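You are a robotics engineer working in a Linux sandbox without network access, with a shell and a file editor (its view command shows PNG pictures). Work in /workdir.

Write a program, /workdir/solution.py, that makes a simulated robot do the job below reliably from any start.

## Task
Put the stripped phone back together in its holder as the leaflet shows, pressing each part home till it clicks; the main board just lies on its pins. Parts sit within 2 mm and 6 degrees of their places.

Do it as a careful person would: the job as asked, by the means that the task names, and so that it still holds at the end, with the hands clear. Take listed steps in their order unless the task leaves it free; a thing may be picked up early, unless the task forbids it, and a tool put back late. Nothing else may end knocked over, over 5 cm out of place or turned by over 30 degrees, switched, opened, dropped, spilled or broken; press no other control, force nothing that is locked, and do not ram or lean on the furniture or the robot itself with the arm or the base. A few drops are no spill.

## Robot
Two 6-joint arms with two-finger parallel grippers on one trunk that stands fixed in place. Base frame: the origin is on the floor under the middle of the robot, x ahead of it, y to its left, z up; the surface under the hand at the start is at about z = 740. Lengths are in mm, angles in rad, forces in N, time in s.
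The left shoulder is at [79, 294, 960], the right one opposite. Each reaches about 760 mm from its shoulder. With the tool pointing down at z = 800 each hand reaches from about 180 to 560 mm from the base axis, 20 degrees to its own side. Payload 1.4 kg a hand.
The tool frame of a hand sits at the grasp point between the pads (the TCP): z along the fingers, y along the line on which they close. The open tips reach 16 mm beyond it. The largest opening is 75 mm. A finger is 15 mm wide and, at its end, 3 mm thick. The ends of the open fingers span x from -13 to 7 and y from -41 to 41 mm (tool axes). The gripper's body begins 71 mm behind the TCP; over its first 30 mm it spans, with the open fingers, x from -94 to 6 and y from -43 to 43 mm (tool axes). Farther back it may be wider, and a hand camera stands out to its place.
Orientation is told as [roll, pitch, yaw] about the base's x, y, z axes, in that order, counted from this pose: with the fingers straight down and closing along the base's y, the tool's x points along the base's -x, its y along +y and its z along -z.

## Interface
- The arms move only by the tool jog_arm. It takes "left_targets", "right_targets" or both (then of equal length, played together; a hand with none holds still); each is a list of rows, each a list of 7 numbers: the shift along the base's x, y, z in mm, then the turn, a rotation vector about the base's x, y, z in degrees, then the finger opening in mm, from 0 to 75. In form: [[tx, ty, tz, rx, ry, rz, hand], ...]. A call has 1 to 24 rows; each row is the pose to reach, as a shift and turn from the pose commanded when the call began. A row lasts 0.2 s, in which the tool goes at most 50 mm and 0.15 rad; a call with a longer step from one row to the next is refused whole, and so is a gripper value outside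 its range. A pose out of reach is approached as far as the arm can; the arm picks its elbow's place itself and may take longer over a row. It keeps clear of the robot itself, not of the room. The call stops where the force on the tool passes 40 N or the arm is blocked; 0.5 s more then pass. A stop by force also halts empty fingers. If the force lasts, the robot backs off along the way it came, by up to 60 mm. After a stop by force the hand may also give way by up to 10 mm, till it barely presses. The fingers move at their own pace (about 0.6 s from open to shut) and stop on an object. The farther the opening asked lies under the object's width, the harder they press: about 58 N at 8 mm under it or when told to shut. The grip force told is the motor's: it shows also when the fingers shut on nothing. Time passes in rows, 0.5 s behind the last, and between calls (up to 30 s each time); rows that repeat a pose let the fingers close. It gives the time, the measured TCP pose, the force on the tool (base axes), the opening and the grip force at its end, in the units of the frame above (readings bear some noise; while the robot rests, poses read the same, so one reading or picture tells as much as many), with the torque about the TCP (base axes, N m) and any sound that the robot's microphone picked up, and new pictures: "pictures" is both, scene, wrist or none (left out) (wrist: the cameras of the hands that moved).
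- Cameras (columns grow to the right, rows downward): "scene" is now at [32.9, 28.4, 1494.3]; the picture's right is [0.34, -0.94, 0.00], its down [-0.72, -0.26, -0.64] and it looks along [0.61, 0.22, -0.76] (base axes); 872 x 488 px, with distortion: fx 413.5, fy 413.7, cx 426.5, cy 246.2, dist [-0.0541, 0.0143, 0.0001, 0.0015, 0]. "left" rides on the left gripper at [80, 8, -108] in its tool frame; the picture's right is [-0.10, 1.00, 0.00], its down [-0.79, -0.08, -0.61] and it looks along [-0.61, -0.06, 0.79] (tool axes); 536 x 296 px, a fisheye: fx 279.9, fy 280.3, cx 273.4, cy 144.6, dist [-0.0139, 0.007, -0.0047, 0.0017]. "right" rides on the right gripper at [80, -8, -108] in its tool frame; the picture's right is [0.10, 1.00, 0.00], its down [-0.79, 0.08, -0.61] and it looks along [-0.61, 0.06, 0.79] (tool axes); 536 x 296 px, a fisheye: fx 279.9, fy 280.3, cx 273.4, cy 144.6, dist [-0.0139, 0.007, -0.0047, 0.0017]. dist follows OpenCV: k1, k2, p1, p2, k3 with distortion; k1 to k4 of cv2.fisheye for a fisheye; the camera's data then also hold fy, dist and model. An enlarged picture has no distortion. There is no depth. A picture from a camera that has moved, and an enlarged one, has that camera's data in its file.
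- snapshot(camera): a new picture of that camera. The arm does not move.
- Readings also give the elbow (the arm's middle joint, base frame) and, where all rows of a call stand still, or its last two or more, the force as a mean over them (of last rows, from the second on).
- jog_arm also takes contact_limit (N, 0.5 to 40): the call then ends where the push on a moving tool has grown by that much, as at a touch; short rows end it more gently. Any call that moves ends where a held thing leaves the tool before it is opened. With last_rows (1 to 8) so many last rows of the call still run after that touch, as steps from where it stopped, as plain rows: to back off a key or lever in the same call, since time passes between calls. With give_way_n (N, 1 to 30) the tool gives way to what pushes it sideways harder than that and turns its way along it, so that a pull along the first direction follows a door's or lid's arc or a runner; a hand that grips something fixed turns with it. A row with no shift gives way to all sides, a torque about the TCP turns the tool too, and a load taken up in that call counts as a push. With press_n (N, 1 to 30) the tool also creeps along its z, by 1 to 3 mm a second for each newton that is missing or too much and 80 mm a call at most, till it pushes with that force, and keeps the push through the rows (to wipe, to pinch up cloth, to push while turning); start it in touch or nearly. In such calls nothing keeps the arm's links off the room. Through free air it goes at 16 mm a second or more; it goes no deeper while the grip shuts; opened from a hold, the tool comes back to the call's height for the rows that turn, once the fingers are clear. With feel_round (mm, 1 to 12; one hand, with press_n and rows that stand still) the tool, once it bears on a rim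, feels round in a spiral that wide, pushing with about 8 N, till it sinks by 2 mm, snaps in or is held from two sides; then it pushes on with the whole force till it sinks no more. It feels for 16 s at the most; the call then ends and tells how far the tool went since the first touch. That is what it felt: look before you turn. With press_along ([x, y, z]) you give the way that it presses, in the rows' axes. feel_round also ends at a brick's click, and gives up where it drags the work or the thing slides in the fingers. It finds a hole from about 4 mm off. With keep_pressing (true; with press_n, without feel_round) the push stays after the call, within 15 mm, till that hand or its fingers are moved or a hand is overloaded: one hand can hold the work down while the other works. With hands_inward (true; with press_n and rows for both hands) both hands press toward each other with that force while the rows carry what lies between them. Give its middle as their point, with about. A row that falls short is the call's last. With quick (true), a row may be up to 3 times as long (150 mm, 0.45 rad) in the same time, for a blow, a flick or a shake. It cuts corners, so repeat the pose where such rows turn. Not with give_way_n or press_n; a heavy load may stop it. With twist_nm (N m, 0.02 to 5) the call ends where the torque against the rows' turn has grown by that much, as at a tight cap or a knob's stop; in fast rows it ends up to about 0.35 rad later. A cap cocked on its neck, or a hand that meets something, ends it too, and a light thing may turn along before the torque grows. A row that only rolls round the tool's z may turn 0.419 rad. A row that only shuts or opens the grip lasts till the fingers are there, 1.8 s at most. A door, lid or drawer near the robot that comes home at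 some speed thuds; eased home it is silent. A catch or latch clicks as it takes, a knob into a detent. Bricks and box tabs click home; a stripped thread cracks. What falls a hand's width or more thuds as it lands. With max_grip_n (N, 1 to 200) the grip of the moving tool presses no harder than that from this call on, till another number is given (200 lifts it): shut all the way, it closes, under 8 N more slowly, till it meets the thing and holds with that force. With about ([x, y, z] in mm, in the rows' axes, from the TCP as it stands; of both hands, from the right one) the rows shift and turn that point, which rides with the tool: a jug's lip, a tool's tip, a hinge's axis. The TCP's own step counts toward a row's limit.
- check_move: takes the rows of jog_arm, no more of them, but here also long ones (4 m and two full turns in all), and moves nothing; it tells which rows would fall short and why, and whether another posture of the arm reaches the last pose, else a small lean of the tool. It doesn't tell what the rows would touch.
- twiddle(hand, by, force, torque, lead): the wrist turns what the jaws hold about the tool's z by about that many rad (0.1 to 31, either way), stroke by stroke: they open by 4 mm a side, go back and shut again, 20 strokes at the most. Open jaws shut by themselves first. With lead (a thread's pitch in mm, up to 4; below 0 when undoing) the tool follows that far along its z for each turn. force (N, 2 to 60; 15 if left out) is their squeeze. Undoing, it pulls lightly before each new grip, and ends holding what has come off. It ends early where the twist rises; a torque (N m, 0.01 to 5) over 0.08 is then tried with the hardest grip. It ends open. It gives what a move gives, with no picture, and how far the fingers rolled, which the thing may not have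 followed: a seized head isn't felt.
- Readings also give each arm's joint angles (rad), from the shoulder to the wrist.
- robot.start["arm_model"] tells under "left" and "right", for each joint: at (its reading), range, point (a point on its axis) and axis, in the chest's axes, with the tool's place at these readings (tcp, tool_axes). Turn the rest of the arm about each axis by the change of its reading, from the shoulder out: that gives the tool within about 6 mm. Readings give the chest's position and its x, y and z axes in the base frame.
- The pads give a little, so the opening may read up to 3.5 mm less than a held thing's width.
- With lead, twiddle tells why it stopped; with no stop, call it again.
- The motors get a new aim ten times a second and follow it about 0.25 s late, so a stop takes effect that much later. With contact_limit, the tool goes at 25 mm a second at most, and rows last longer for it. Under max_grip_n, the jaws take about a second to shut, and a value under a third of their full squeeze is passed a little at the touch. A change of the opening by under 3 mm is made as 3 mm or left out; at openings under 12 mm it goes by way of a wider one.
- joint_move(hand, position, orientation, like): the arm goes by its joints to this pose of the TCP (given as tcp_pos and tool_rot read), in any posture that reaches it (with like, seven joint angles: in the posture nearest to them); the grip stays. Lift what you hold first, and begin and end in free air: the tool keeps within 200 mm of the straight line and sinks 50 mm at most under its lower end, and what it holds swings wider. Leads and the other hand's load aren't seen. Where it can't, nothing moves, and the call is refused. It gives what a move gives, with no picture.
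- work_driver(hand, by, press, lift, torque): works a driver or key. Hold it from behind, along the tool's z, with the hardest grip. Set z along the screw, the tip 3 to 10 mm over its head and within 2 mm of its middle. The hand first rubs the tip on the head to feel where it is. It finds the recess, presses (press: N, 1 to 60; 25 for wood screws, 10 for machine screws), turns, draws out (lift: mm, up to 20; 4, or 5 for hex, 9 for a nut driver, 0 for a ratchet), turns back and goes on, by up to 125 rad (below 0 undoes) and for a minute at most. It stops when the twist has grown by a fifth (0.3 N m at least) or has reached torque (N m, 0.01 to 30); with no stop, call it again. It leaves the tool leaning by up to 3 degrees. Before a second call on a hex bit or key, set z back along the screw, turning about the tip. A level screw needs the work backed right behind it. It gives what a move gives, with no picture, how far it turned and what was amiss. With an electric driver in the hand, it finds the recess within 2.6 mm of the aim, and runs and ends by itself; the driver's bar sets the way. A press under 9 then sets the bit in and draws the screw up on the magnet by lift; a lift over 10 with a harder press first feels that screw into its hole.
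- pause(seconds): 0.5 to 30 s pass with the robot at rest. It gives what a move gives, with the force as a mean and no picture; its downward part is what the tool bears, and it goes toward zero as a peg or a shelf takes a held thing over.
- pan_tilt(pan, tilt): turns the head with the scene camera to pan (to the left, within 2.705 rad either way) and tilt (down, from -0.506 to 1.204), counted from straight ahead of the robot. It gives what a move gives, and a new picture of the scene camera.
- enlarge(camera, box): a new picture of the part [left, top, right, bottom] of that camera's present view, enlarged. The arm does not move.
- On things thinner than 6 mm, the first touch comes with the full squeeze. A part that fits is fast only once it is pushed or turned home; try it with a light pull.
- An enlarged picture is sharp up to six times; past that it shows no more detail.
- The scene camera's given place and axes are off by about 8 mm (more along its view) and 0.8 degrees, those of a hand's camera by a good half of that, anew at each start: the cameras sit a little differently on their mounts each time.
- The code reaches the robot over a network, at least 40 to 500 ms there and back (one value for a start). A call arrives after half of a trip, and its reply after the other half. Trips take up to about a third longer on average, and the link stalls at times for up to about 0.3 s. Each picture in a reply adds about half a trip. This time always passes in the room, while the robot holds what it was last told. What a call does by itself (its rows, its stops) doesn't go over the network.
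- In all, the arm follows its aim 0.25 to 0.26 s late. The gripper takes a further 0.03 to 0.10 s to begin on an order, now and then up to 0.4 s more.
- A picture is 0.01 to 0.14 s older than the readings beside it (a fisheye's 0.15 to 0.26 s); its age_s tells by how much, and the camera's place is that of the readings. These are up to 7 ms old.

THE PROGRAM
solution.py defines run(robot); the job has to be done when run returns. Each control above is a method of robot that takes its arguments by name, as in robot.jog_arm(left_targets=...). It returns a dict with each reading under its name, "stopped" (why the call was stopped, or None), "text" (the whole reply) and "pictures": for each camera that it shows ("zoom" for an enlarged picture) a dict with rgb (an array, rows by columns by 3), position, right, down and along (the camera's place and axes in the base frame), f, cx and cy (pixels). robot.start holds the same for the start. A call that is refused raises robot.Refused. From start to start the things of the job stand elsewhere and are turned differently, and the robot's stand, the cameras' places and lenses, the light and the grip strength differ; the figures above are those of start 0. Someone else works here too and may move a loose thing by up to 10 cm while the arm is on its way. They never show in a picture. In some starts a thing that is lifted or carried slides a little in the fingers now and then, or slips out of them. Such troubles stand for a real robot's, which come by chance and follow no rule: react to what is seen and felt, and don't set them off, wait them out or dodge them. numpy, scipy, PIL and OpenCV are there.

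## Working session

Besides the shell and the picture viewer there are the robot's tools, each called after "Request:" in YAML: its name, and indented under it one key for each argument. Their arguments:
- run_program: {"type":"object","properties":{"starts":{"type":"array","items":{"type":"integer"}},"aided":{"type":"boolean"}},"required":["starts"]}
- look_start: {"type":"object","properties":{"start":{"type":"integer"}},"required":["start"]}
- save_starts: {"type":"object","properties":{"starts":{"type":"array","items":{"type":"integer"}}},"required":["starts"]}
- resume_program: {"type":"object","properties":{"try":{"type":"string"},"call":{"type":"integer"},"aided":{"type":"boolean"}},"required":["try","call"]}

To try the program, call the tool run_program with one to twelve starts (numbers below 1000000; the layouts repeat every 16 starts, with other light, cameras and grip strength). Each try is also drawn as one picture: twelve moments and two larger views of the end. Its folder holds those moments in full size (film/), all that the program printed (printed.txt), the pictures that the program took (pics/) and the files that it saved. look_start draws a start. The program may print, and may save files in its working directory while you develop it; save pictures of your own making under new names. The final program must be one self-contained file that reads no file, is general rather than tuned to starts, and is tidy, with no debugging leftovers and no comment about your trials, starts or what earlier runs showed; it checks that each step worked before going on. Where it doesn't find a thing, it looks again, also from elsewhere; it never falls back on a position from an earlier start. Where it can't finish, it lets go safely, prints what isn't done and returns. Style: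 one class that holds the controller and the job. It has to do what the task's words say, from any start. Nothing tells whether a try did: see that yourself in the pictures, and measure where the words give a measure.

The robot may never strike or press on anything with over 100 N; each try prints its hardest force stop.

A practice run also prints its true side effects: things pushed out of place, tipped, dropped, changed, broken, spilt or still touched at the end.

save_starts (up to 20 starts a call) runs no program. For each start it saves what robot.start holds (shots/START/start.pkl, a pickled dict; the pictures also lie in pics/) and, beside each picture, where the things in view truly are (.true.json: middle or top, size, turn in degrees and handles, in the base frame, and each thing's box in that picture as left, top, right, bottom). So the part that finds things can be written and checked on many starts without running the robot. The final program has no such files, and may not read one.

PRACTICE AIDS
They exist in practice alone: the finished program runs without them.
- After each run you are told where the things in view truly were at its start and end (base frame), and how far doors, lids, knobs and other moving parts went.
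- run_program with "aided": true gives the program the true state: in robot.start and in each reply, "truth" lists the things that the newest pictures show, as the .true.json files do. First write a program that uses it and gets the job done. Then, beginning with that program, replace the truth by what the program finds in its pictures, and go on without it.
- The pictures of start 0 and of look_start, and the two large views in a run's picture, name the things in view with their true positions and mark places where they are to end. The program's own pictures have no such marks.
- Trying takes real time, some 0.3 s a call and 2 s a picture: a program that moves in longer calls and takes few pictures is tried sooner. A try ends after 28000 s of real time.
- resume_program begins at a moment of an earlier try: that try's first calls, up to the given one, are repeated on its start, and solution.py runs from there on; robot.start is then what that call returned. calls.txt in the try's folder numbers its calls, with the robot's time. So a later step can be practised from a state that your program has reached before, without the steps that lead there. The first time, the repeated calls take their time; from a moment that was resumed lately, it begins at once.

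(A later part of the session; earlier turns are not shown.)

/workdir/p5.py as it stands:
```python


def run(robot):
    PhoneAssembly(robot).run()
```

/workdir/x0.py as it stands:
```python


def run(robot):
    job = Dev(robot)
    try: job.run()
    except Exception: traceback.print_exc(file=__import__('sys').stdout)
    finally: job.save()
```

```bash
cd /workdir && wc -l p1.py p2.py p3.py p4.py p5.py dev.py x0.py && cat mk.sh && cat p4.py
```

```text
  284 p1.py
  210 p2.py
   54 p3.py
  718 p4.py
    4 p5.py
   89 dev.py
    7 x0.py
 1366 total
#!/bin/sh
# mk.sh [experiment [run call]]: build solution.py; without argument the final program
if [ -n "$1" ]; then cat p1.py p2.py p3.py p4.py dev.py $1 > solution.py; else cat p1.py p2.py p3.py p4.py p5.py > solution.py; fi
if [ -n "$2" ]; then python3 -c "
import pickle,base64
c=pickle.load(open('runs/$2/log.pkl','rb'))['cks'][$3]
s=open('solution.py').read().replace(\"CHECKPOINT = ''\",'CHECKPOINT = '+repr(base64.b64encode(c).decode())); open('solution.py','w').write(s)"; fi
python3 -c "import solution"


# ------------------------------------------------------------------------------------------ the job

SAFE = 38.0
HOVER = 16.0
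PARKED = np.array([-0.3, 0.05, 1.8, 1.25, 1.57, -0.3])
WOBBLE = variances(0.7, 0.7, 0.7, 0.004, 0.004, 0.004)
STEPS_FOR_A_PART = 30


class Trouble(Exception):
    """A step has not worked."""


class PhoneAssembly:
    """Finds the parts, and puts them into the phone one by one.

    A Kalman filter holds the phone's place in the base frame and, for each arm, the offsets of its joints, of its
    camera, and what remains near its present posture. Every picture of a thing at a known height corrects it.
    """

    def __init__(self, robot):
        self.robot = robot
        self.reading = robot.start
        self.arms = [self.new_arm(name, 4 + 18 * k) for k, name in enumerate(("left", "right"))]
        self.frames = {name: np.array(picture["rgb"].shape[1::-1]) for name, picture in robot.start["pictures"].items()}
        self.pans = [0.0, 0.2, -0.2]
        self.state = np.zeros(40)
        self.spread = variances(12, 12, 12, 0.02, *np.repeat([0.035, 0.035, 0.8, 0.006, 0.7, 0.004] * 2, 3))
        self.landmark = None
        self.head_error = np.eye(4)
        self.adrift = True
        self.bench = []
        self.places = {}
        self.vague = set()
        self.misses = []
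        self.plan = None
        self.clicks = 0
        self.done = []

    def new_arm(self, name, first):
        model, picture = self.reading["arm_model"][name], self.reading["pictures"][name]
        zero = np.array(model["at"])[JOINTS]
        return Record(name=name, side=1 if name == "right" else -1, zero=zero, range=np.array(model["range"])[JOINTS],
                      axes=np.array(model["axis"])[JOINTS], points=np.array(model["point"])[JOINTS],
                      tool=axes_at(model["tool_axes"], model["tcp"]),
                      chest=axes_at(self.reading["chest axes"], self.reading["chest position"]),
                      lens=Record(f=picture["f"], centre=np.array([picture["cx"], picture["cy"]])),
                      mount=inv(tool_read(self.reading, name)) @ camera_of(picture),
                      offsets=slice(first, first + 6), slack=slice(first + 6, first + 12),
                      local=slice(first + 12, first + 18),
                      command=zero, angles=zero, opening=min(75.0, self.reading[name + "_opening"]),
                      friction=FRICTION.copy(), calibrated=False, load=None)

    # -- the whole job

    def run(self):
        try:
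            for name in PARTS:
                self.assemble(name)
        except Trouble as trouble:
            print(f"Given up: {trouble}. Not fitted: {', '.join(name for name in PARTS if name not in self.done)}.")
        else:
            print("The phone is back together.")
        finally:
            self.stand_clear()

    def assemble(self, name):
        """Take the step that the state of things calls for, till the part is home."""
        self.clicks, self.misses = 0, []
        for step in itertools.count():
            if name in self.done:
                return
            if step == STEPS_FOR_A_PART:
                raise Trouble(f"the {name} does not go home")
            try:
                self.next_step(name)
            except (Trouble, LinAlgError) as trouble:
                print(f"With the {name}: {trouble}.")

    def next_step(self, name):
        untried = [arm for arm in self.arms if not arm.calibrated]
        if self.adrift:
            self.survey()
        elif untried:
            self.calibrate(untried[0])
        elif self.plan and self.plan.arm.load:
            self.deliver(self.plan.arm)
        elif name not in self.places:
            self.find(name)
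        elif name in self.vague or not self.in_guides(name):
            self.pick(name)
        else:
            self.press_home(self.plan.arm, name)

    def stand_clear(self):
        """Lay down what is still held, and take the hands away."""
        for arm in self.arms * 2:
            try:
                if arm.load:
                    self.set_down(arm, arm.load.origin)
                self.park(arm)
            except Trouble as trouble:
                print(f"In standing clear: {trouble}.")

    # -- where things are

    def tool(self, arm, angles=None, change=0):
        state = self.state + change
        angles = arm.angles if angles is None else angles
        flange = forward(arm, angles + state[arm.offsets])[0]
        return inv(pose(*state[:4])) @ flange @ motion(state[arm.slack] + state[arm.local])

    def camera(self, arm, change=0):
        return self.tool(arm, change=change) @ arm.mount

    def offset(self, arm, held, goal):
        return twist_of(inv(goal) @ self.tool(arm) @ held)

    def angles_for(self, arm, tool):
        flange = pose(*self.state[:4]) @ tool @ inv(motion(self.state[arm.slack] + self.state[arm.local]))
        angles = backward(arm, flange)
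        return None if angles is None else angles - self.state[arm.offsets]

    def nearest(self, arm, tool):
        """The angles for that pose, drawn toward the shoulder as far as is needed to reach it."""
        inward = (apply(inv(pose(*self.state[:4])) @ arm.chest, arm.points[0]) - tool[:3, 3]) * [1, 1, 0]
        for share in np.arange(0, 0.4, 0.02):
            angles = self.angles_for(arm, pose(*inward * share) @ tool)
            if leeway(arm, angles) > 0.13:
                return angles
        raise Trouble("the place is out of reach")

    def width(self, arm):
        return self.reading[arm.name + "_opening"]

    def lowest(self, arm, angles):
        """The height of the lowest point of the hand and of what it holds."""
        points = hand_points(self.width(arm))
        if arm.load:
            points = np.vstack([points, self.corners(arm.load.name, arm.load.place)])
        return apply(self.tool(arm, angles), points)[:, 2].min()

    def raised(self, arm, angles, height):
        """These angles with the shoulder raised till nothing is under that height."""
        for _ in range(3):
            angles = angles - SHOULDER * max(0, height - self.lowest(arm, angles)) / 540
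        return angles

    def corners(self, name, place, margin=0):
        size = PARTS[name].size
        return apply(place, prism(rect(0, 0, *size[:2] + 2 * margin), 0, size[2]))

    def things(self, but=None):
        """The holder and the parts, as (model, pose) pairs."""
        parts = [(PARTS[name].model, place) for name, place in self.places.items() if name != but]
        return [(HOLDER.model, np.eye(4))] + parts

    def clearance(self, points, but=None):
        return min(gap(model, apply(inv(place), points)) for model, place in self.things(but) + self.bench)

    def ground(self, name, place, margin=-2):
        """The height of the highest thing under a part at that place."""
        reach = PARTS[name].size[:2] / 2 + margin
        x, y = np.meshgrid(*(np.linspace(-side, side, 3 + int(side / 3)) for side in reach))
        above = apply(levelled(place, 100), np.c_[x.ravel(), y.ravel(), np.zeros(x.size)])
        return 100 - min(trace(model, apply(inv(there), above), np.tile(-there[2, :3], (x.size, 1)))[0].min()
                         for model, there in self.things(name) + self.bench)

    def astray(self, name, place):
        """How far the corners of a part at that place are from their seat: sideways, and in height."""
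        seat = PARTS[name].seat
        if PARTS[name].turns != 1:
            pitch = 2 * np.pi / (PARTS[name].turns or 360)
            seat = seat @ pose(yaw=pitch * np.rint(yaw_of(place) / pitch))
        errors = np.abs(self.corners(name, place) - self.corners(name, seat))[:4]
        return errors[:, :2].max(), errors[:, 2].max()

    def in_guides(self, name):
        aside, above = self.astray(name, self.places[name])
        return aside < 1.7 and above < PARTS[name].mouth + 2.5

    # -- moving

    def play(self, arm, path, opening=None, **options):
        """Command these joint angles, one set to a row, with rows between where they lie far apart."""
        arm.opening = arm.opening if opening is None else float(np.clip(opening, 0, 75))
        path = [angles for start, end in zip([arm.command, *path], path)
                for angles in self.steps(arm, start, end, 3 if options.get("quick") else 1)]
        for first in range(0, len(path), 24):
            start, stretch = forward(arm, arm.command)[0], path[first:first + 24]
            rows = [[*shift_and_turn(start, forward(arm, angles)[0]) * np.repeat([1, 180 / np.pi], 3), arm.opening]
                    for angles in stretch]
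            try:
                self.take(self.robot.jog_arm(**{arm.name + "_targets": np.array(rows).tolist()}, **options))
            except self.robot.Refused as refusal:
                raise Trouble(f"a move was refused ({refusal})")
            arm.command = arm.angles if self.reading["stopped"] else stretch[-1]
            if arm.load and self.width(arm) < arm.load.width - 4:
                self.lose(arm.load.name, self.tool(arm) @ arm.load.place)
                arm.load = None
                raise Trouble("it has slipped out of the fingers")
            if self.reading["stopped"]:
                raise Trouble(f"the {arm.name} arm was stopped")

    def take(self, reading):
        """Take in new readings; what was learned about a posture fades as the arm leaves it."""
        self.reading = reading
        self.clicks += str(reading.get("heard")).count("snap")
        for arm in self.arms:
            angles = backward(arm, tool_read(reading, arm.name), self.joints(arm))
            angles = self.joints(arm) if angles is None else angles
            kept = np.exp(-norm(angles - arm.angles) / 0.3)
            self.state[arm.local] *= kept
            self.spread[arm.local] *= kept
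            self.spread[:, arm.local] *= kept
            self.spread[arm.local, arm.local] += (1 - kept ** 2) * WOBBLE
            arm.angles = angles

    def joints(self, arm):
        return np.array(self.reading[arm.name + "_joint angles"])[JOINTS]

    def steps(self, arm, start, end, pace=1):
        move = shift_and_turn(forward(arm, start)[0], forward(arm, end)[0])
        size = max(norm(move[:3]) / 40, norm(move[3:]) / 0.125, np.abs(end - start).max() / 0.125)
        return ramp(start, end, int(size / pace) + 1)

    def move(self, arm, *corners, opening=None):
        """Go through these sets of angles, and in the end as much farther as friction holds the joints back."""
        corners = [arm.command, *corners]
        path = [angles for start, end in zip(corners, corners[1:]) if norm(end - start) > 1e-3
                for angles in self.steps(arm, start, end)]
        goal, way = corners[-1], np.zeros(6)
        for angles in [arm.angles, *path]:
            way = np.where(np.abs(goal - angles) > 0.012, np.sign(goal - angles), way)
        beyond = goal + SLIDING_SHARE * way * arm.friction[(way > 0).astype(int), np.arange(6)]
        self.play(arm, path + [beyond] * 2 + [goal], opening)

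    def travel(self, arm, goal, opening=None):
        """Go to these angles over everything on the mat, with the other arm out of the way."""
        for other in self.arms:
            if other is not arm and goal is not PARKED:
                self.park(other)
        way = [arm.command, *self.steps(arm, arm.command, goal)]
        if self.bench:
            way = [self.raised(arm, angles, SAFE) for angles in way]
        self.move(arm, *way, goal, opening=opening)

    def park(self, arm):
        if norm(arm.command - PARKED) > 0.01:
            self.travel(arm, PARKED)

    def lift(self, arm, height):
        """Raise the shoulder till the hand and its load are really that high."""
        for more in (10, 18, 26):
            if self.lowest(arm, arm.angles) < height:
                self.move(arm, self.raised(arm, arm.angles, height + more))

    def relax(self, arm):
        """Take the strain off the joints, so that their play rests in its middle."""
        if np.abs((arm.command - arm.angles) / FRICTION.mean(0)).max() > 0.12:
            self.play(arm, [arm.angles])

    def nudge(self, arm, step):
        """Turn joints by small steps with a pulse that just overcomes their friction, and learn how great that is."""
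        rest, before, way = arm.angles, self.joints(arm), np.sign(step)
        kind = (way > 0).astype(int), np.arange(6)
        self.play(arm, [rest + way * arm.friction[kind] + step / PULSE_SHARE, rest], quick=True)
        gone = (self.joints(arm) - before) * way
        short = np.where(gone < 0.0015, np.abs(step) + 0.001, np.abs(step) - gone) * np.abs(way)
        arm.friction[kind] = np.clip(arm.friction[kind] + 0.8 * np.clip(short, -0.007, 0.007),
                                     0.5 * FRICTION[kind], 2 * FRICTION[kind])

    def line_up(self, arm, held, goal, weights, tolerance, above=0.0):
        """Nudge a pose in the hand to a goal, or so far above it that lowering the shoulder takes it there.
        The weights say what each part of the error counts."""
        for attempt in range(30):
            error, slope = slopes(lambda change: twist_of(inv(goal) @ self.tool(arm, arm.angles + change) @ held), 6)
            mix = np.eye(6)
            if above:
                mix[:, 2] -= slope[:, 1] / slope[2, 1] * (np.arange(6) != 2)
            mix *= np.array(weights)[:, None]
            error, slope = mix @ error - [0, 0, weights[2] * above, 0, 0, 0], mix @ slope
            if norm(error) < tolerance * (1 + attempt / 12):
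                return
            options = []
            for chosen in list(itertools.product([False, True], repeat=6))[1:]:
                step, free = np.zeros(6), slope[:, chosen]
                step[list(chosen)] = -solve(free.T @ free + 60 * np.eye(sum(chosen)), free.T @ error)
                options.append((norm(error + slope @ step) ** 2 + 0.4 * norm(free * SCATTER[list(chosen)]) ** 2, step))
            step = min(options, key=lambda option: option[0])[1]
            if np.abs(step).max() > 0.03:
                self.move(arm, arm.angles + step * np.where(SHOULDER & (step > 0), 0.6, 1))
            else:
                self.nudge(arm, step * np.where(SHOULDER & (step > 0), 0.8, 1))
        raise Trouble("the hand does not line up")

    def hover(self, arm, tool, height, opening=None):
< truncated lines 317-460 >
...f len(self.misses) % 3 == 0 and self.misses:
            options = [(1, levelled(self.misses[0], self.ground(name, self.misses[0])))]
        if not options:
            self.pans.append(self.pans.pop(0))
            raise Trouble("it is not to be seen")
        self.places[name] = max(options, key=lambda option: option[0])[1]
        self.vague.add(name)

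    def rested(self, name, place, eye):
        """That pose, moved along the line of sight from above till it lies on something."""
        ray = (place[:3, 3] - eye) / (place[2, 3] - eye[2])
        for z in np.arange(10, MAT - 8, -2):
            there = pose(*ray * (z - place[2, 3])) @ place
            if self.ground(name, there) > z - 1:
                break
        return levelled(there, z)

    def spot(self, arm, name):
        """Measure where a part lies with a hand's camera; if it is not just where it was thought, seek it nearby."""
        item, place = PARTS[name], self.places[name]
        if name not in self.vague:
            turn, tilted = 0.04 if item.turns else 1e-3, tilt_of(place) > 0.03
            own = variances(2, 2, 1, 0.05, 0.05, turn) if tilted else variances(2, 2, 0.2, 0.004, 0.004, turn)
            found = self.observe(arm, self.look(arm, self.corners(name, place, 8)), name, place, own)
            if found is not None:
                return found
        view, camera = self.look(arm, self.corners(name, place, 30)), self.camera(arm)
        self.vague.discard(name)
        for _, guess in search(view, item, inv(camera) @ levelled(place, place[2, 3]), (35, 35), count=3):
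            found = self.observe(arm, view, name, camera @ guess, self.loosely(name, guess, 6), 0.65)
            if found is not None:
                ground = self.ground(name, found)
                return levelled(found, ground) if tilt_of(found) < 0.1 and abs(found[2, 3] - ground) < 2 else found
        self.lose(name, place)
        raise Trouble("it is not where it was")

    def loosely(self, name, seen, along):
        """The covariance of a part that may lie aslant, and that much nearer to the camera or farther."""
        ray = inv(seen)[:3, 3] / norm(seen[:3, 3])
        spread = variances(1.5, 1.5, 1.5, 0.15, 0.15, 0.08 if PARTS[name].turns else 1e-3)
        spread[:3, :3] += along ** 2 * np.outer(ray, ray)
        return spread

    def check_load(self, arm, view):
        """Measure how the part sits in the fingers."""
        load, tool = arm.load, inv(arm.mount)
        others = self.scene_of(arm, load.name)
        result = self.match(view, load.name, others, tool @ load.place, load.spread)
        if result.share < 0.8:
            again = self.match(view, load.name, others, tool @ load.place, load.spread + load.slide)
            result = again if again.share > result.share + 0.05 else result
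        if result.share < 0.45:
            load.goal = load.origin
            raise Trouble("it is not clear how it sits in the fingers")
        load.place = inv(tool) @ result.place

    def look_over(self, arm, name):
        """Look at a part's seat, and at the part if it is in the fingers."""
        points = self.corners(name, PARTS[name].seat, 15)
        if arm.load:
            points = np.vstack([points, self.corners(name, self.tool(arm) @ arm.load.place, 3)])
        view = self.look(arm, points, 230)
        self.observe_holder(arm, view)
        if arm.load:
            self.check_load(arm, view)
        return view

    def inspect(self, arm, name):
        """See how a part lies at its seat."""
        view, place = self.look_over(arm, name), self.places[name]
        guess = levelled(place, PARTS[name].seat[2, 3] + 1)
        for looseness, needed in ((1, 0.7), (2.5, 0.5)):
            own = looseness ** 2 * variances(0.8, 0.8, 1.2, 0.05, 0.05, 0.03 if PARTS[name].turns else 1e-3)
            found = self.observe(arm, view, name, guess, own, needed)
            if found is not None:
                self.places[name] = found
                return
        self.vague.add(name)
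        raise Trouble("it is not to be seen in its seat")

    def calibrate(self, arm):
        """Find how the hand's camera sits from the fingers, and the joints' offsets from views of the holder."""
        self.travel(arm, self.nearest(arm, fingers_at((arm.side * 170, -85, 50), arm.side * -1.0, -0.4, 0)), 66)
        view = self.look(arm, apply(self.tool(arm), [[6, -48, 20], [6, 48, 20], [-40, 0, -22]]))
        result = fit(view, lambda place: finger_outline(view, self.width(arm), place), inv(arm.mount),
                     carried(variances(4, 4, 6, 0.008, 0.008, 0.008), arm.mount))
        if result.share < 0.8:
            raise Trouble("the fingers are not to be seen")
        arm.mount = inv(result.place)
        for number, (y, z, turn, lean) in enumerate([(-35, 60, -1.2, -0.5), (-35, 45, 0.4, 0.3), (10, 30, 0, 0.55)]):
            self.travel(arm, self.nearest(arm, fingers_at((0, y, z), arm.side * turn, lean, 0)), 75)
            view = self.look(arm, stack(rect(0, 0, 70, 150), 0))
            if number == 0:
                holder = self.camera(arm) @ search(view, HOLDER, inv(self.camera(arm)), (50, 50), 0.14)[0][1]
                self.absorb(arm, inv(holder) @ self.tool(arm))
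            self.observe_holder(arm, view)
        self.head_error = pose(*self.state[:4]) @ inv(self.landmark)
        arm.calibrated = True

    def absorb(self, arm, tool):
        """Move the state, without making it surer, so that the tool has about that pose."""
        for _ in range(3):
            error, slope = slopes(lambda change: twist_of(inv(tool) @ self.tool(arm, change=change)), 40)
            own = variances(1, 1, 10, 0.05, 0.05, 0.05)
            self.state = self.state - self.spread @ slope.T @ solve(slope @ self.spread @ slope.T + own, error)

    # -- planning

    def grasps(self, name):
        """The ways to hold a part, the best first: the more the hand leans back, the better its camera looks down."""
        item, found = PARTS[name], []
        for lean, arm, quarter in itertools.product(np.radians(np.arange(-34, 45, 4)), self.arms, range(4)):
            turn, width = quarter * np.pi / 2, item.size[quarter % 2]
            frame = pose(z=item.size[2], yaw=turn) @ pose(y=-item.back)
            if width < 66:
                found.append(Record(arm=arm, turn=turn, lean=lean, width=width, frame=frame, cost=lean + 0.5 * abs(lean),
                                    tool=frame @ fingers_at((0, 0, 0), 0, lean, item.grip)))
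        return found

    def strain(self, name, grasp, place, spare=3):
        """What it costs to be near the end of the arm's reach, and near other things, with the part at that place."""
        room = leeway(grasp.arm, self.angles_for(grasp.arm, place @ grasp.tool))
        if room < 0.05:
            return np.inf
        clear = self.clearance(apply(place @ grasp.tool, hand_points(grasp.width + spare)), name)
        return 300 * max(0, 0.14 - room) ** 2 + 1.5 * max(0, 0.3 - clear)

    def best_way(self, name, grasps, start, goal):
        """The cheapest plan to take the part from a place to a goal."""
        turns, best = PARTS[name].turns or 8, Record(total=np.inf)
        for grasp in grasps:
            cost = grasp.cost + self.strain(name, grasp, goal @ pose(z=PARTS[name].mouth / 2)) if grasp.cost < best.total else np.inf
            for number in range(turns):
                place = start @ pose(yaw=2 * np.pi * number / turns)
                total = cost + self.strain(name, grasp, place, 6) if cost < best.total else np.inf
                if total < best.total:
                    best = Record(**vars(grasp), start=place, goal=goal, total=total)
        return best

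    def make_plan(self, name):
        """How to take a part to its seat, or else to a free place on the mat where it lies better."""
        seat, start, grasps = PARTS[name].seat, self.places[name], self.grasps(name)
        direct = self.best_way(name, grasps, start, seat)
        if direct.total < 1.6:
            return direct
        taking = [grasp for grasp in grasps if self.strain(name, grasp, start, 6) < 4]
        putting = [grasp for grasp in grasps if self.strain(name, grasp, seat @ pose(z=PARTS[name].mouth / 2)) < 4]
        options = [(direct.total, direct)]
        for stop in self.free_places(name):
            first = self.best_way(name, taking, start, stop)
            if first.total < np.inf:
                second = min(self.best_way(name, putting, stop, seat).total, 6 + 3 * abs(yaw_of(stop)))
                options.append((0.5 + max(first.total, 0) + max(second, 0) + abs(yaw_of(stop)) / 4, first))
        total, plan = min(options, key=lambda option: option[0])
        if total == np.inf:
            self.lose(name, start)
            raise Trouble("it is out of reach")
        return plan

    def free_places(self, name):
        """For each way round, the few free places on the mat that lie nearest to a part."""
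        mat = self.bench[0][1]
        spots = [mat @ pose(x, y, MAT) for x in range(-220, 221, 20) for y in range(-80, 61, 20)]
        spots.sort(key=lambda spot: apart(spot, self.places[name]))
        for yaw in np.radians(np.arange(-180, 180, 20)):
            turned = (pose(*spot[:3, 3], yaw) for spot in spots[:40])
            yield from itertools.islice((place for place in turned if self.ground(name, place, 7) < MAT + 1), 2)

    # -- the steps

    def pick(self, name):
        plan = self.plan = self.make_plan(name)
        arm, item, place = plan.arm, PARTS[name], plan.start
        roomy = self.clearance(apply(place @ plan.tool, hand_points(plan.width + 14)), name) > 0.5
        height = self.corners(name, place)[:, 2].max() + (24 if name in self.vague else 14)
        self.places[name] = place
        self.hover(arm, place @ plan.tool, height, plan.width + (14 if roomy else 6))
        place = self.places[name] = self.spot(arm, name)
        if np.abs(self.corners(name, place) - self.corners(name, plan.start)).max() > 12 or self.in_guides(name):
            return
        held, goal = inv(plan.tool) @ plan.frame, place @ plan.frame
        across = 0.4 if roomy else 0.7
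        self.line_up(arm, held, goal, [across, 0.5, 0.05, 8, 10, 10], 1.0, above=12)
        self.line_up(arm, held, goal, [across, 0.5, 0.9, 8, 10, 10], 0.7)
        self.relax(arm)
        self.close_on(arm, name)
        sits = held @ inv(motion(self.offset(arm, held, goal) * [0, 1, 1, 1, 0, 0])) @ inv(plan.frame)
        spread = variances(0.25, 0.6, 0.6, 0.04, 0.02, 0.01 if item.turns else 1e-3)
        slide = variances(0.3, 2.5, 2, 0.25, 0.1, 0.03 if item.turns else 1e-3)
        arm.load = Record(name=name, place=sits, spread=carried(spread, plan.frame), slide=carried(slide, plan.frame),
                          width=self.width(arm), origin=self.places.pop(name), goal=plan.goal)
        self.misses = []

    def close_on(self, arm, name):
        """Shut the fingers slowly, so that the part stays level, and then firmly."""
        self.play(arm, [arm.command] * 5, 0, max_grip_n=7)
        self.play(arm, [arm.command] * 3, 0, max_grip_n=22)
        if not -2.5 < self.width(arm) - self.plan.width < 1.5:
            self.set_fingers(arm, max(self.width(arm), self.plan.width) + 6)
            self.lift(arm, self.corners(name, self.places[name])[:, 2].max() + 5)
            raise Trouble("the fingers did not take it squarely")

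    def deliver(self, arm):
        name = arm.load.name
        if arm.load.goal is not PARTS[name].seat:
            self.set_down(arm, arm.load.goal)
            return
        self.insert(arm, name)
        self.release(arm)
        self.inspect(arm, name)

    def set_down(self, arm, place):
        self.hover(arm, place @ inv(arm.load.place), place[2, 3] + HOVER)
        self.line_up(arm, arm.load.place, place, [0.4, 0.4, 0.1, 15, 15, 5], 1.0, above=6)
        self.touch_down(arm, arm.load.place, place, shake=False)
        name = arm.load.name
        self.release(arm)
        self.places[name] = levelled(self.places[name], place[2, 3])

    def insert(self, arm, name):
        """Line the part up over its seat and lower it, till it is seen to stand in its guides."""
        item = PARTS[name]
        mouth, reach = item.seat @ pose(z=item.mouth), item.size[:2] / 2
        weights = [1, 1, 0.12, reach[1], reach[0], norm(reach) if item.turns else 2]
        self.hover(arm, mouth @ inv(arm.load.place), item.seat[2, 3] + HOVER)
        self.look_over(arm, name)
        self.line_up(arm, arm.load.place, mouth, weights, 0.8, above=6)
        for allowed in (1.1, 1.2, 1.4, 1.6):
            self.look_over(arm, name)
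            self.line_up(arm, arm.load.place, mouth, weights, 0.4, above=5)
            self.touch_down(arm, arm.load.place, item.seat)
            self.look_over(arm, name)
            if self.clicks or self.astray(name, self.tool(arm) @ arm.load.place)[0] < allowed:
                return
            self.lift(arm, mouth[2, 3] + 2)
        raise Trouble("it does not find its guides")

    def release(self, arm):
        name, place = arm.load.name, self.tool(arm) @ arm.load.place
        self.places[name], arm.load = place, None
        self.set_fingers(arm, self.width(arm) + 5)
        self.lift(arm, self.corners(name, place)[:, 2].max() + 5)
        self.unsettle(arm)

    def press_home(self, arm, name):
        """Press the part till it clicks; one that does not click is only touched if it lies too high."""
        item = PARTS[name]
        if not item.clicks and self.astray(name, self.places[name])[1] < 1.2:
            self.done.append(name)
            return
        if not self.clicks:
            self.press(arm, name, (12, 16, 19) if item.clicks else (4,))
        if self.clicks and item.clicks:
            self.places[name] = item.seat
            self.done.append(name)
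            return
        self.inspect(arm, name)

    def press(self, arm, name, forces):
        """Press on the part's top with the fingertips, harder and harder till it clicks."""
        item = PARTS[name]
        top = item.seat @ pose(z=item.size[2] + 1)
        held = inv(fingers_at((0, 0, 0), self.plan.turn, self.plan.lean, 0.01))
        self.set_fingers(arm, 12 if item.size.max() >= 18 else 4)
        if norm(self.offset(arm, held, top)[:2]) > 20:
            self.hover(arm, top @ inv(held), top[2, 3] + 12)
        self.line_up(arm, held, top, [1, 1, 0.1, 5, 5, 2], 0.9, above=7)
        self.touch_down(arm, held, top)
        rest, (tool, jacobian) = arm.command, forward(arm, arm.angles)
        give = jacobian.T @ np.r_[0, 0, -1, np.cross(tool[:3, :3] @ held[:3, 3], [0, 0, -1])] / STIFFNESS
        for force in forces:
            if not self.clicks:
                self.play(arm, ramp(arm.command, rest + force * give, 3) + [rest + force * give] * 2)
        self.play(arm, ramp(arm.command, rest, 3))
        self.lift(arm, top[2, 3] + 5)
        self.unsettle(arm)
```

```bash
cd /workdir && cat p1.py
```

```text
"""Put the stripped phone back together in its holder.

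All poses are 4 x 4 matrices in the phone's own axes: the origin in the middle of its floor, X across
it, Y toward its camera end, Z up. Lengths are in mm, angles in rad, forces in N.
"""
import itertools
from types import SimpleNamespace as Record

import cv2
import numpy as np
from numpy.linalg import LinAlgError, inv, norm, solve
from scipy.spatial import ConvexHull
from scipy.spatial.transform import Rotation


# ---------------------------------------------------------------------------------------- geometry

def pose(x=0.0, y=0.0, z=0.0, yaw=0.0):
    return motion([x, y, z, 0, 0, yaw])


def motion(twist):
    """The pose that a shift and a rotation vector describe."""
    matrix = np.eye(4)
    matrix[:3, :3] = cv2.Rodrigues(np.array(twist[3:], float))[0]
    matrix[:3, 3] = twist[:3]
    return matrix


def twist_of(matrix):
    return np.r_[matrix[:3, 3], Rotation.from_matrix(matrix[:3, :3]).as_rotvec()]


def axes_at(axes, place):
    matrix = np.eye(4)
    matrix[:3, :3] = np.transpose(axes)
    matrix[:3, 3] = place
    return matrix


def apply(matrix, points):
    return np.asarray(points) @ matrix[:3, :3].T + matrix[:3, 3]


def yaw_of(matrix):
    return np.arctan2(matrix[1, 0], matrix[0, 0])


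def tilt_of(matrix):
    return np.arccos(np.clip(matrix[2, 2], -1, 1))


def levelled(matrix, z):
    return pose(*matrix[:2, 3], z, yaw_of(matrix))


def apart(first, second):
    """The level distance between two poses."""
    return norm(first[:2, 3] - second[:2, 3])


def slopes(function, size, step=1e-3):
    """The value of a function at zero, and its Jacobian there."""
    value = function(np.zeros(size))
    return value, np.array([(function(d) - value) / step for d in step * np.eye(size)]).T


def variances(*deviations):
    return np.diag(np.square(deviations))


def carried(spread, matrix):
    """The covariance of a twist about the axes of a pose, told in the axes in which that pose is given."""
    slope = slopes(lambda twist: twist_of(matrix @ motion(twist) @ inv(matrix)), 6, 1e-6)[1]
    return slope @ spread @ slope.T


def ramp(start, end, steps):
    return [start + (end - start) * k / steps for k in range(1, steps + 1)]


def rect(x, y, width, length):
    return np.array([[-1, -1], [1, -1], [1, 1], [-1, 1]]) * [width / 2, length / 2] + [x, y]


def disc(x, y, radius, sides=20):
    angles = np.arange(sides) * 2 * np.pi / sides
    return np.c_[np.cos(angles), np.sin(angles)] * radius * (1 + 3.3 / sides ** 2) + [x, y]


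def stack(*layers):
    """The corners of a convex solid from outlines, each followed by its height."""
    return np.vstack([np.c_[outline, np.full(len(outline), z)] for outline, z in zip(layers[::2], layers[1::2])])


def prism(outline, low, high):
    return stack(outline, low, outline, high)


def mark(outline, z):
    """Something printed or stuck on a face at that height."""
    return prism(outline, z - 0.1, z + 0.01)


def pebble(x, y, width, length, low, high, edge, corner):
    """A box whose upper edges and upright corners are rounded with these radii."""
    turns = np.pi + (np.arange(4)[:, None] * 2 + np.arange(3)).ravel() * np.pi / 4
    core = np.repeat(rect(x, y, width - 2 * corner, length - 2 * corner), 3, axis=0)
    return np.vstack([stack(core + (corner - inset) * np.c_[np.cos(turns), np.sin(turns)], z)
                      for inset, z in ((0, low), (0, high - edge), (0.3 * edge, high - 0.3 * edge), (edge, high))])


def walls(x, y, width, length, section):
    """Four walls round an opening; their section is given as (distance outward, height)."""
    rings = np.array([stack(rect(x, y, width + 2 * out, length + 2 * out), z) for out, z in section])
    return [(rings[:, [k, (k + 1) % 4]].reshape(-1, 3), "dark") for k in range(4)]


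def build(*solids, shade=0.6):
    """A model, for tracing rays and edges, from convex solids given as (corners, material).
    shade: how much darker its sides look than its top."""
    planes, edges, owners, feet = [], [], [], []
    for index, (corners, _) in enumerate(solids):
        faces = ConvexHull(corners).equations
        faces = faces[np.unique(faces.round(5) + 0.0, axis=0, return_index=True)[1]]
        on_face = (np.abs(corners @ faces[:, :3].T + faces[:, 3]) < 1e-5).astype(int)
        ends = corners[np.argwhere(np.triu(on_face @ on_face.T >= 2, 1))]
        low, high = corners[:, 2].min(), corners[:, 2].max()
        if high - low < 0.2:
            ends = ends[ends[:, :, 2].min(1) == high]
        planes.append(faces)
        edges.append(ends)
        owners += [index] * len(ends)
        feet.append((ends[:, :, 2].max(1) == low) & (high - low > 1))
    return Record(planes=np.vstack(planes).astype(np.float32), edges=np.vstack(edges), owners=np.array(owners),
                  feet=np.concatenate(feet), firsts=np.cumsum([0] + [len(p) for p in planes[:-1]]),
                  materials=np.array([list(COLOURS).index(material) for _, material in solids]), shade=shade)


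def trace(model, origins, rays):
    """How far along each ray the model is met, which of its solids, and how level the face is there."""
    toward = rays.astype(np.float32) @ model.planes[:, :3].T
    toward[np.abs(toward) < 1e-9] = 1e-9
    reach = -(origins.astype(np.float32) @ model.planes[:, :3].T + model.planes[:, 3]) / toward
    enter = np.maximum.reduceat(np.where(toward < 0, reach, -1e9), model.firsts, axis=1)
    leave = np.minimum.reduceat(np.where(toward > 0, reach, 1e9), model.firsts, axis=1)
    enter[(enter > leave) | (enter < 0)] = 1e6
    depth = enter.min(1)
    level = model.planes[np.abs(reach - depth[:, None]).argmin(1), 2] if model.shade else np.ones(len(rays))
    return depth, enter.argmin(1), level


def gap(model, points):
    """About how far the nearest of the points is outside the model."""
    beyond = points @ model.planes[:, :3].T + model.planes[:, 3]
    return np.maximum.reduceat(beyond, model.firsts, axis=1).min()


def tones(rgb):
    """Brightness and two hues on a logarithmic scale, so that their steps hardly depend on the light."""
    mix = np.array([[1 / 3, 1 / 3, 1 / 3], [2, 0, -2], [-2, 4, -2]], np.float32)
    return np.log(np.maximum(rgb, 0) + 15, dtype=np.float32) @ mix.T


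def pixels(image, points):
    points = points.astype(np.float32)
    return cv2.remap(image, points[..., 0], points[..., 1], cv2.INTER_CUBIC, borderMode=cv2.BORDER_REPLICATE)


# ------------------------------------------------------------------------------ the phone, the hand

COLOURS = dict(mat=(150, 137, 112), metal=(170, 170, 168), steel=(170, 170, 168), dark=(55, 55, 57),
               grey=(85, 85, 88), white=(215, 212, 205), strip=(210, 125, 45), pink=(210, 140, 160),
               blue=(45, 80, 165), green=(25, 95, 60), gold=(175, 135, 45), yellow=(220, 180, 60),
               orange=(200, 100, 50), hand=(55, 55, 55))
MATERIALS = np.array(list(COLOURS))
TONES = tones(np.array(list(COLOURS.values())))
SHINY = np.isin(MATERIALS, ["metal", "steel"])

MAT = -30.5
STAND = MAT + 8
WALL = [(0, 0), (0, 2.1), (0.5, 2.75), (1.15, 2.75), (1.15, 0)]


def part(size, seat, solids, grip=3.2, back=0.0, mouth=2.5, turns=1, clicks=True):
    """size: of the body; seat: its foot's place in the phone; grip: how far the fingertips reach below its top;
    back: how far behind its middle they take it; mouth: how far over the seat it finds its guides;
    turns: how many ways round it fits (0: any)."""
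    return Record(size=np.array(size, float), seat=pose(*seat), model=build(*solids), grip=grip, back=back,
                  mouth=mouth, turns=turns, clicks=clicks)


def module(width, length, material):
    return pebble(0, 0, width, length, 0, 6, 0.43, 0.8), material


# In the order of the leaflet.
PARTS = {
    "earpiece": part((20, 11, 6), (13, 53.5, 0), [
        module(20, 11, "white"), (mark(rect(0, 2.15, 14.05, 3.55), 6), "dark"),
        (mark(rect(0, -3.5, 12.1, 3.3), 6), "strip")]),
    "camera": part((18, 16, 6), (-15, 51, 0), [
        module(18, 16, "metal"), (prism(disc(0, 2, 5), 6, 7.45), "dark"),
        (mark(disc(0, 2, 2.27), 7.45), "blue"), (mark(rect(0, -6, 12.15, 3.3), 6), "strip")]),
    "charging port": part((16, 15, 6), (0, -52, 0), [
        module(16, 15, "blue"), (mark(rect(0, -3.3, 7.9, 7.5), 6.2), "metal"),
        (mark(rect(0, 5.4, 12.15, 3.3), 6), "strip")]),
    "motor": part((12, 12, 6), (-17.5, -52, 0), [
        (stack(disc(0, 0, 6), 0, disc(0, 0, 6), 5.5, disc(0, 0, 5.75), 6), "gold"),
        (mark(disc(0, 0, 4.2), 6), "dark")], turns=0),
    "loudspeaker": part((14, 17, 6), (17.5, -51, 0), [
        module(14, 17, "dark"), (mark(rect(0, -1.75, 10.1, 9.6), 6.1), "white"),
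        (mark(rect(0, -1.75, 7.6, 7.05), 6.12), "grey"), (mark(rect(0, 6.4, 10.2, 3.3), 6), "strip")]),
    "main board": part((48, 22, 1.6), (0, 28, 2.4), [
        (prism(rect(0, 0, 48, 22), 0, 1.6), "green"),
        (stack(rect(0, 0, 27, 15), 1.6, rect(0, 0, 27, 15), 2.9, rect(0, 0, 25, 12.5), 4), "dark"),
        (mark(rect(-20.1, -4, 6.1, 10.1), 1.6), "white"), (mark(disc(-20, 6, 1.7, 12), 1.6), "grey"),
        (mark(disc(20, -3, 1.7, 12), 1.6), "grey")], grip=2.6, mouth=4.2, clicks=False),
    "shield": part((30, 18, 4), (0, 28, 4), [(pebble(0, 0, 30, 18, 0, 4, 0.3, 0.9), "metal")],
                   grip=3.4, mouth=2, turns=2),
    "battery": part((44, 52, 7), (0, -13, 0), [
        (pebble(0, 0, 44, 52, 0, 7, 0.4, 0.8), "dark"), (mark(rect(0, 19.05, 42.3, 3.25), 7), "yellow"),
        (mark(rect(0, 23.5, 20.25, 3.3), 7), "strip"), (mark(rect(-6.3, -19.05, 21.1, 6.25), 7), "white")], grip=4.2),
    "back cover": part((58, 128, 10), (0, 0, 0), [
        (pebble(0, 0, 58, 128, 0.6, 10, 1.1, 2.75), "orange"), (prism(rect(0, -64, 8.65, 0.03), 3.1, 5.9), "dark"),
        *[(mark(disc(x, y, 0.6, 6), 10), "grey") for x in (14, 17, 20) for y in (-55, -52, -49)],
        (mark(disc(-15, 53, 7), 10), "dark"), (mark(disc(-2, 53, 1.95, 12), 10), "white")], grip=6.5, back=14),
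}

HOLDER = Record(size=np.array([100.0, 164, 0]), turns=1, model=build(
    (pebble(0, 0, 100, 164, MAT, -17.4, 0.4, 5.2), "dark"),
    (pebble(0, 0, 58, 128, -6, -0.05, 0.7, 2.7), "dark"),
    (prism(rect(0, 0, 51.6, 124.3), -4, 0), "metal"),
    *[(prism(rect(0, y, 31.3, 11.8), -17.4, -2), "metal") for y in (-70, 70)],
    *[(mark(disc(x, y, 0.9, 6), -0.7), "dark") for x in (-9, 9) for y in (-70, 70)],
    *walls(0, 0, 51.6, 124.3, [(0, 0), (0, 2.5), (0.7, 2.5), (2.05, 0)]),
    *[wall for name in ("camera", "earpiece", "charging port", "loudspeaker", "motor", "battery")
      for wall in walls(*PARTS[name].seat[:2, 3], *PARTS[name].size[:2] + 0.55, WALL)],
    *[(mark(rect(x, y, width, 3.25), 0), "strip") for x, y, width in [
        (-15, 45.5, 14.15), (13, 50.35, 16.25), (0, 10.6, 20.1), (0, -46.95, 12.15), (17.5, -44.95, 10.1)]],
    (prism(rect(0, 28, 12, 12), 0, 2.25), "pink"),
    *[(prism(rect(x, 28.7, 7, 18.6), 0, 2.4), "steel") for x in (-20.5, 20.5)],
    *[(stack(disc(x, y, 1.3, 8), 2.4, disc(x, y, 1.3, 8), 5.35, disc(x, y, 0.4, 8), 7.4), "steel")
      for x, y in ((-20, 34), (20, 25))], shade=0))

BENCH = build((prism(rect(0, 0, 520, 240), MAT - 6, MAT), "mat"), (prism(rect(0, 0, 2000, 2000), MAT - 50, MAT - 6), "mat"))

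# The finger on the tool's +y side, from its pad's plane: its solids, and the stretches of its outline that the
# hand's camera sees, each with a number of points.
FINGER = build(
    (np.array([[6.5, 0, 16.2], [-5.2, 0, 16.2], [6.5, 3.2, 16.2], [-5.2, 3.2, 16.2],
               [6.5, 0, -12], [-31, 0, -12], [6.5, 8, -12], [-31, 8, -12]]), "hand"),
    (np.array([[6.5, 0, -12], [-31, 0, -12], [6.5, 8, -12], [-31, 8, -12],
               [6.5, 0, -71], [-86, 0, -71], [6.5, 38, -71], [-86, 38, -71]]), "hand"))
FINGER_OUTLINE = [((5.74, 6.8, -6), (5.79, 3.08, 14.99), 14), ((6.31, 2.28, 15.23), (6.46, 1.31, 15.32), 3),
                  ((6.38, 0.1, 16.05), (-3, 0.06, 16.2), 10), ((-6, 0.04, 15.15), (-22, 0.18, -2.45), 12),
                  ((-22, 0.36, -2.23), (-40, 1.51, -22.49), 8)]
PALM = build((prism(rect(-44, 0, 100, 86), -110, -71), "hand"))
PAD = np.array([(x, 0, z) for x in np.arange(6.4, -24, -0.5) for z in np.arange(16.1, 0, -0.5)
                if x > -4.7 - 0.91 * (16.1 - z)])
FINGER_POINTS = np.vstack([np.linspace(a, b, 12) for a, b in FINGER.edges])
WRIST_POINTS = np.array([*itertools.product((-94, 6), (-43, 43), (-71, -101)),
                         *itertools.product((60, 100), (-28, 0, 28), (-92, -135))])
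MIRROR = np.diag([1.0, -1, 1, 1])
DOWN = axes_at([[0, -1, 0], [-1, 0, 0], [0, 0, -1]], [0, 0, 0])


def hand_scene(tool, opening):
    finger = pose(y=opening / 2)
    return [(FINGER, tool @ finger), (FINGER, tool @ MIRROR @ finger), (PALM, tool)]


def hand_points(opening):
    finger = FINGER_POINTS + [0, opening / 2, 0]
    return np.vstack([finger, finger * [1, -1, 1], WRIST_POINTS])


def fingers_at(place, turn, lean, depth):
    """The tool's pose with its pads that deep below a place, turned about the vertical and leaning forward."""
    tool = pose(yaw=turn) @ motion([0, 0, 0, lean, 0, 0]) @ DOWN
    pad = apply(tool, PAD)
    lowest = pad[:, 2].min()
    tool[:3, 3] = -np.r_[pad[pad[:, 2] <= lowest + depth, :2].mean(0), lowest + depth]
    return pose(*place) @ tool
```

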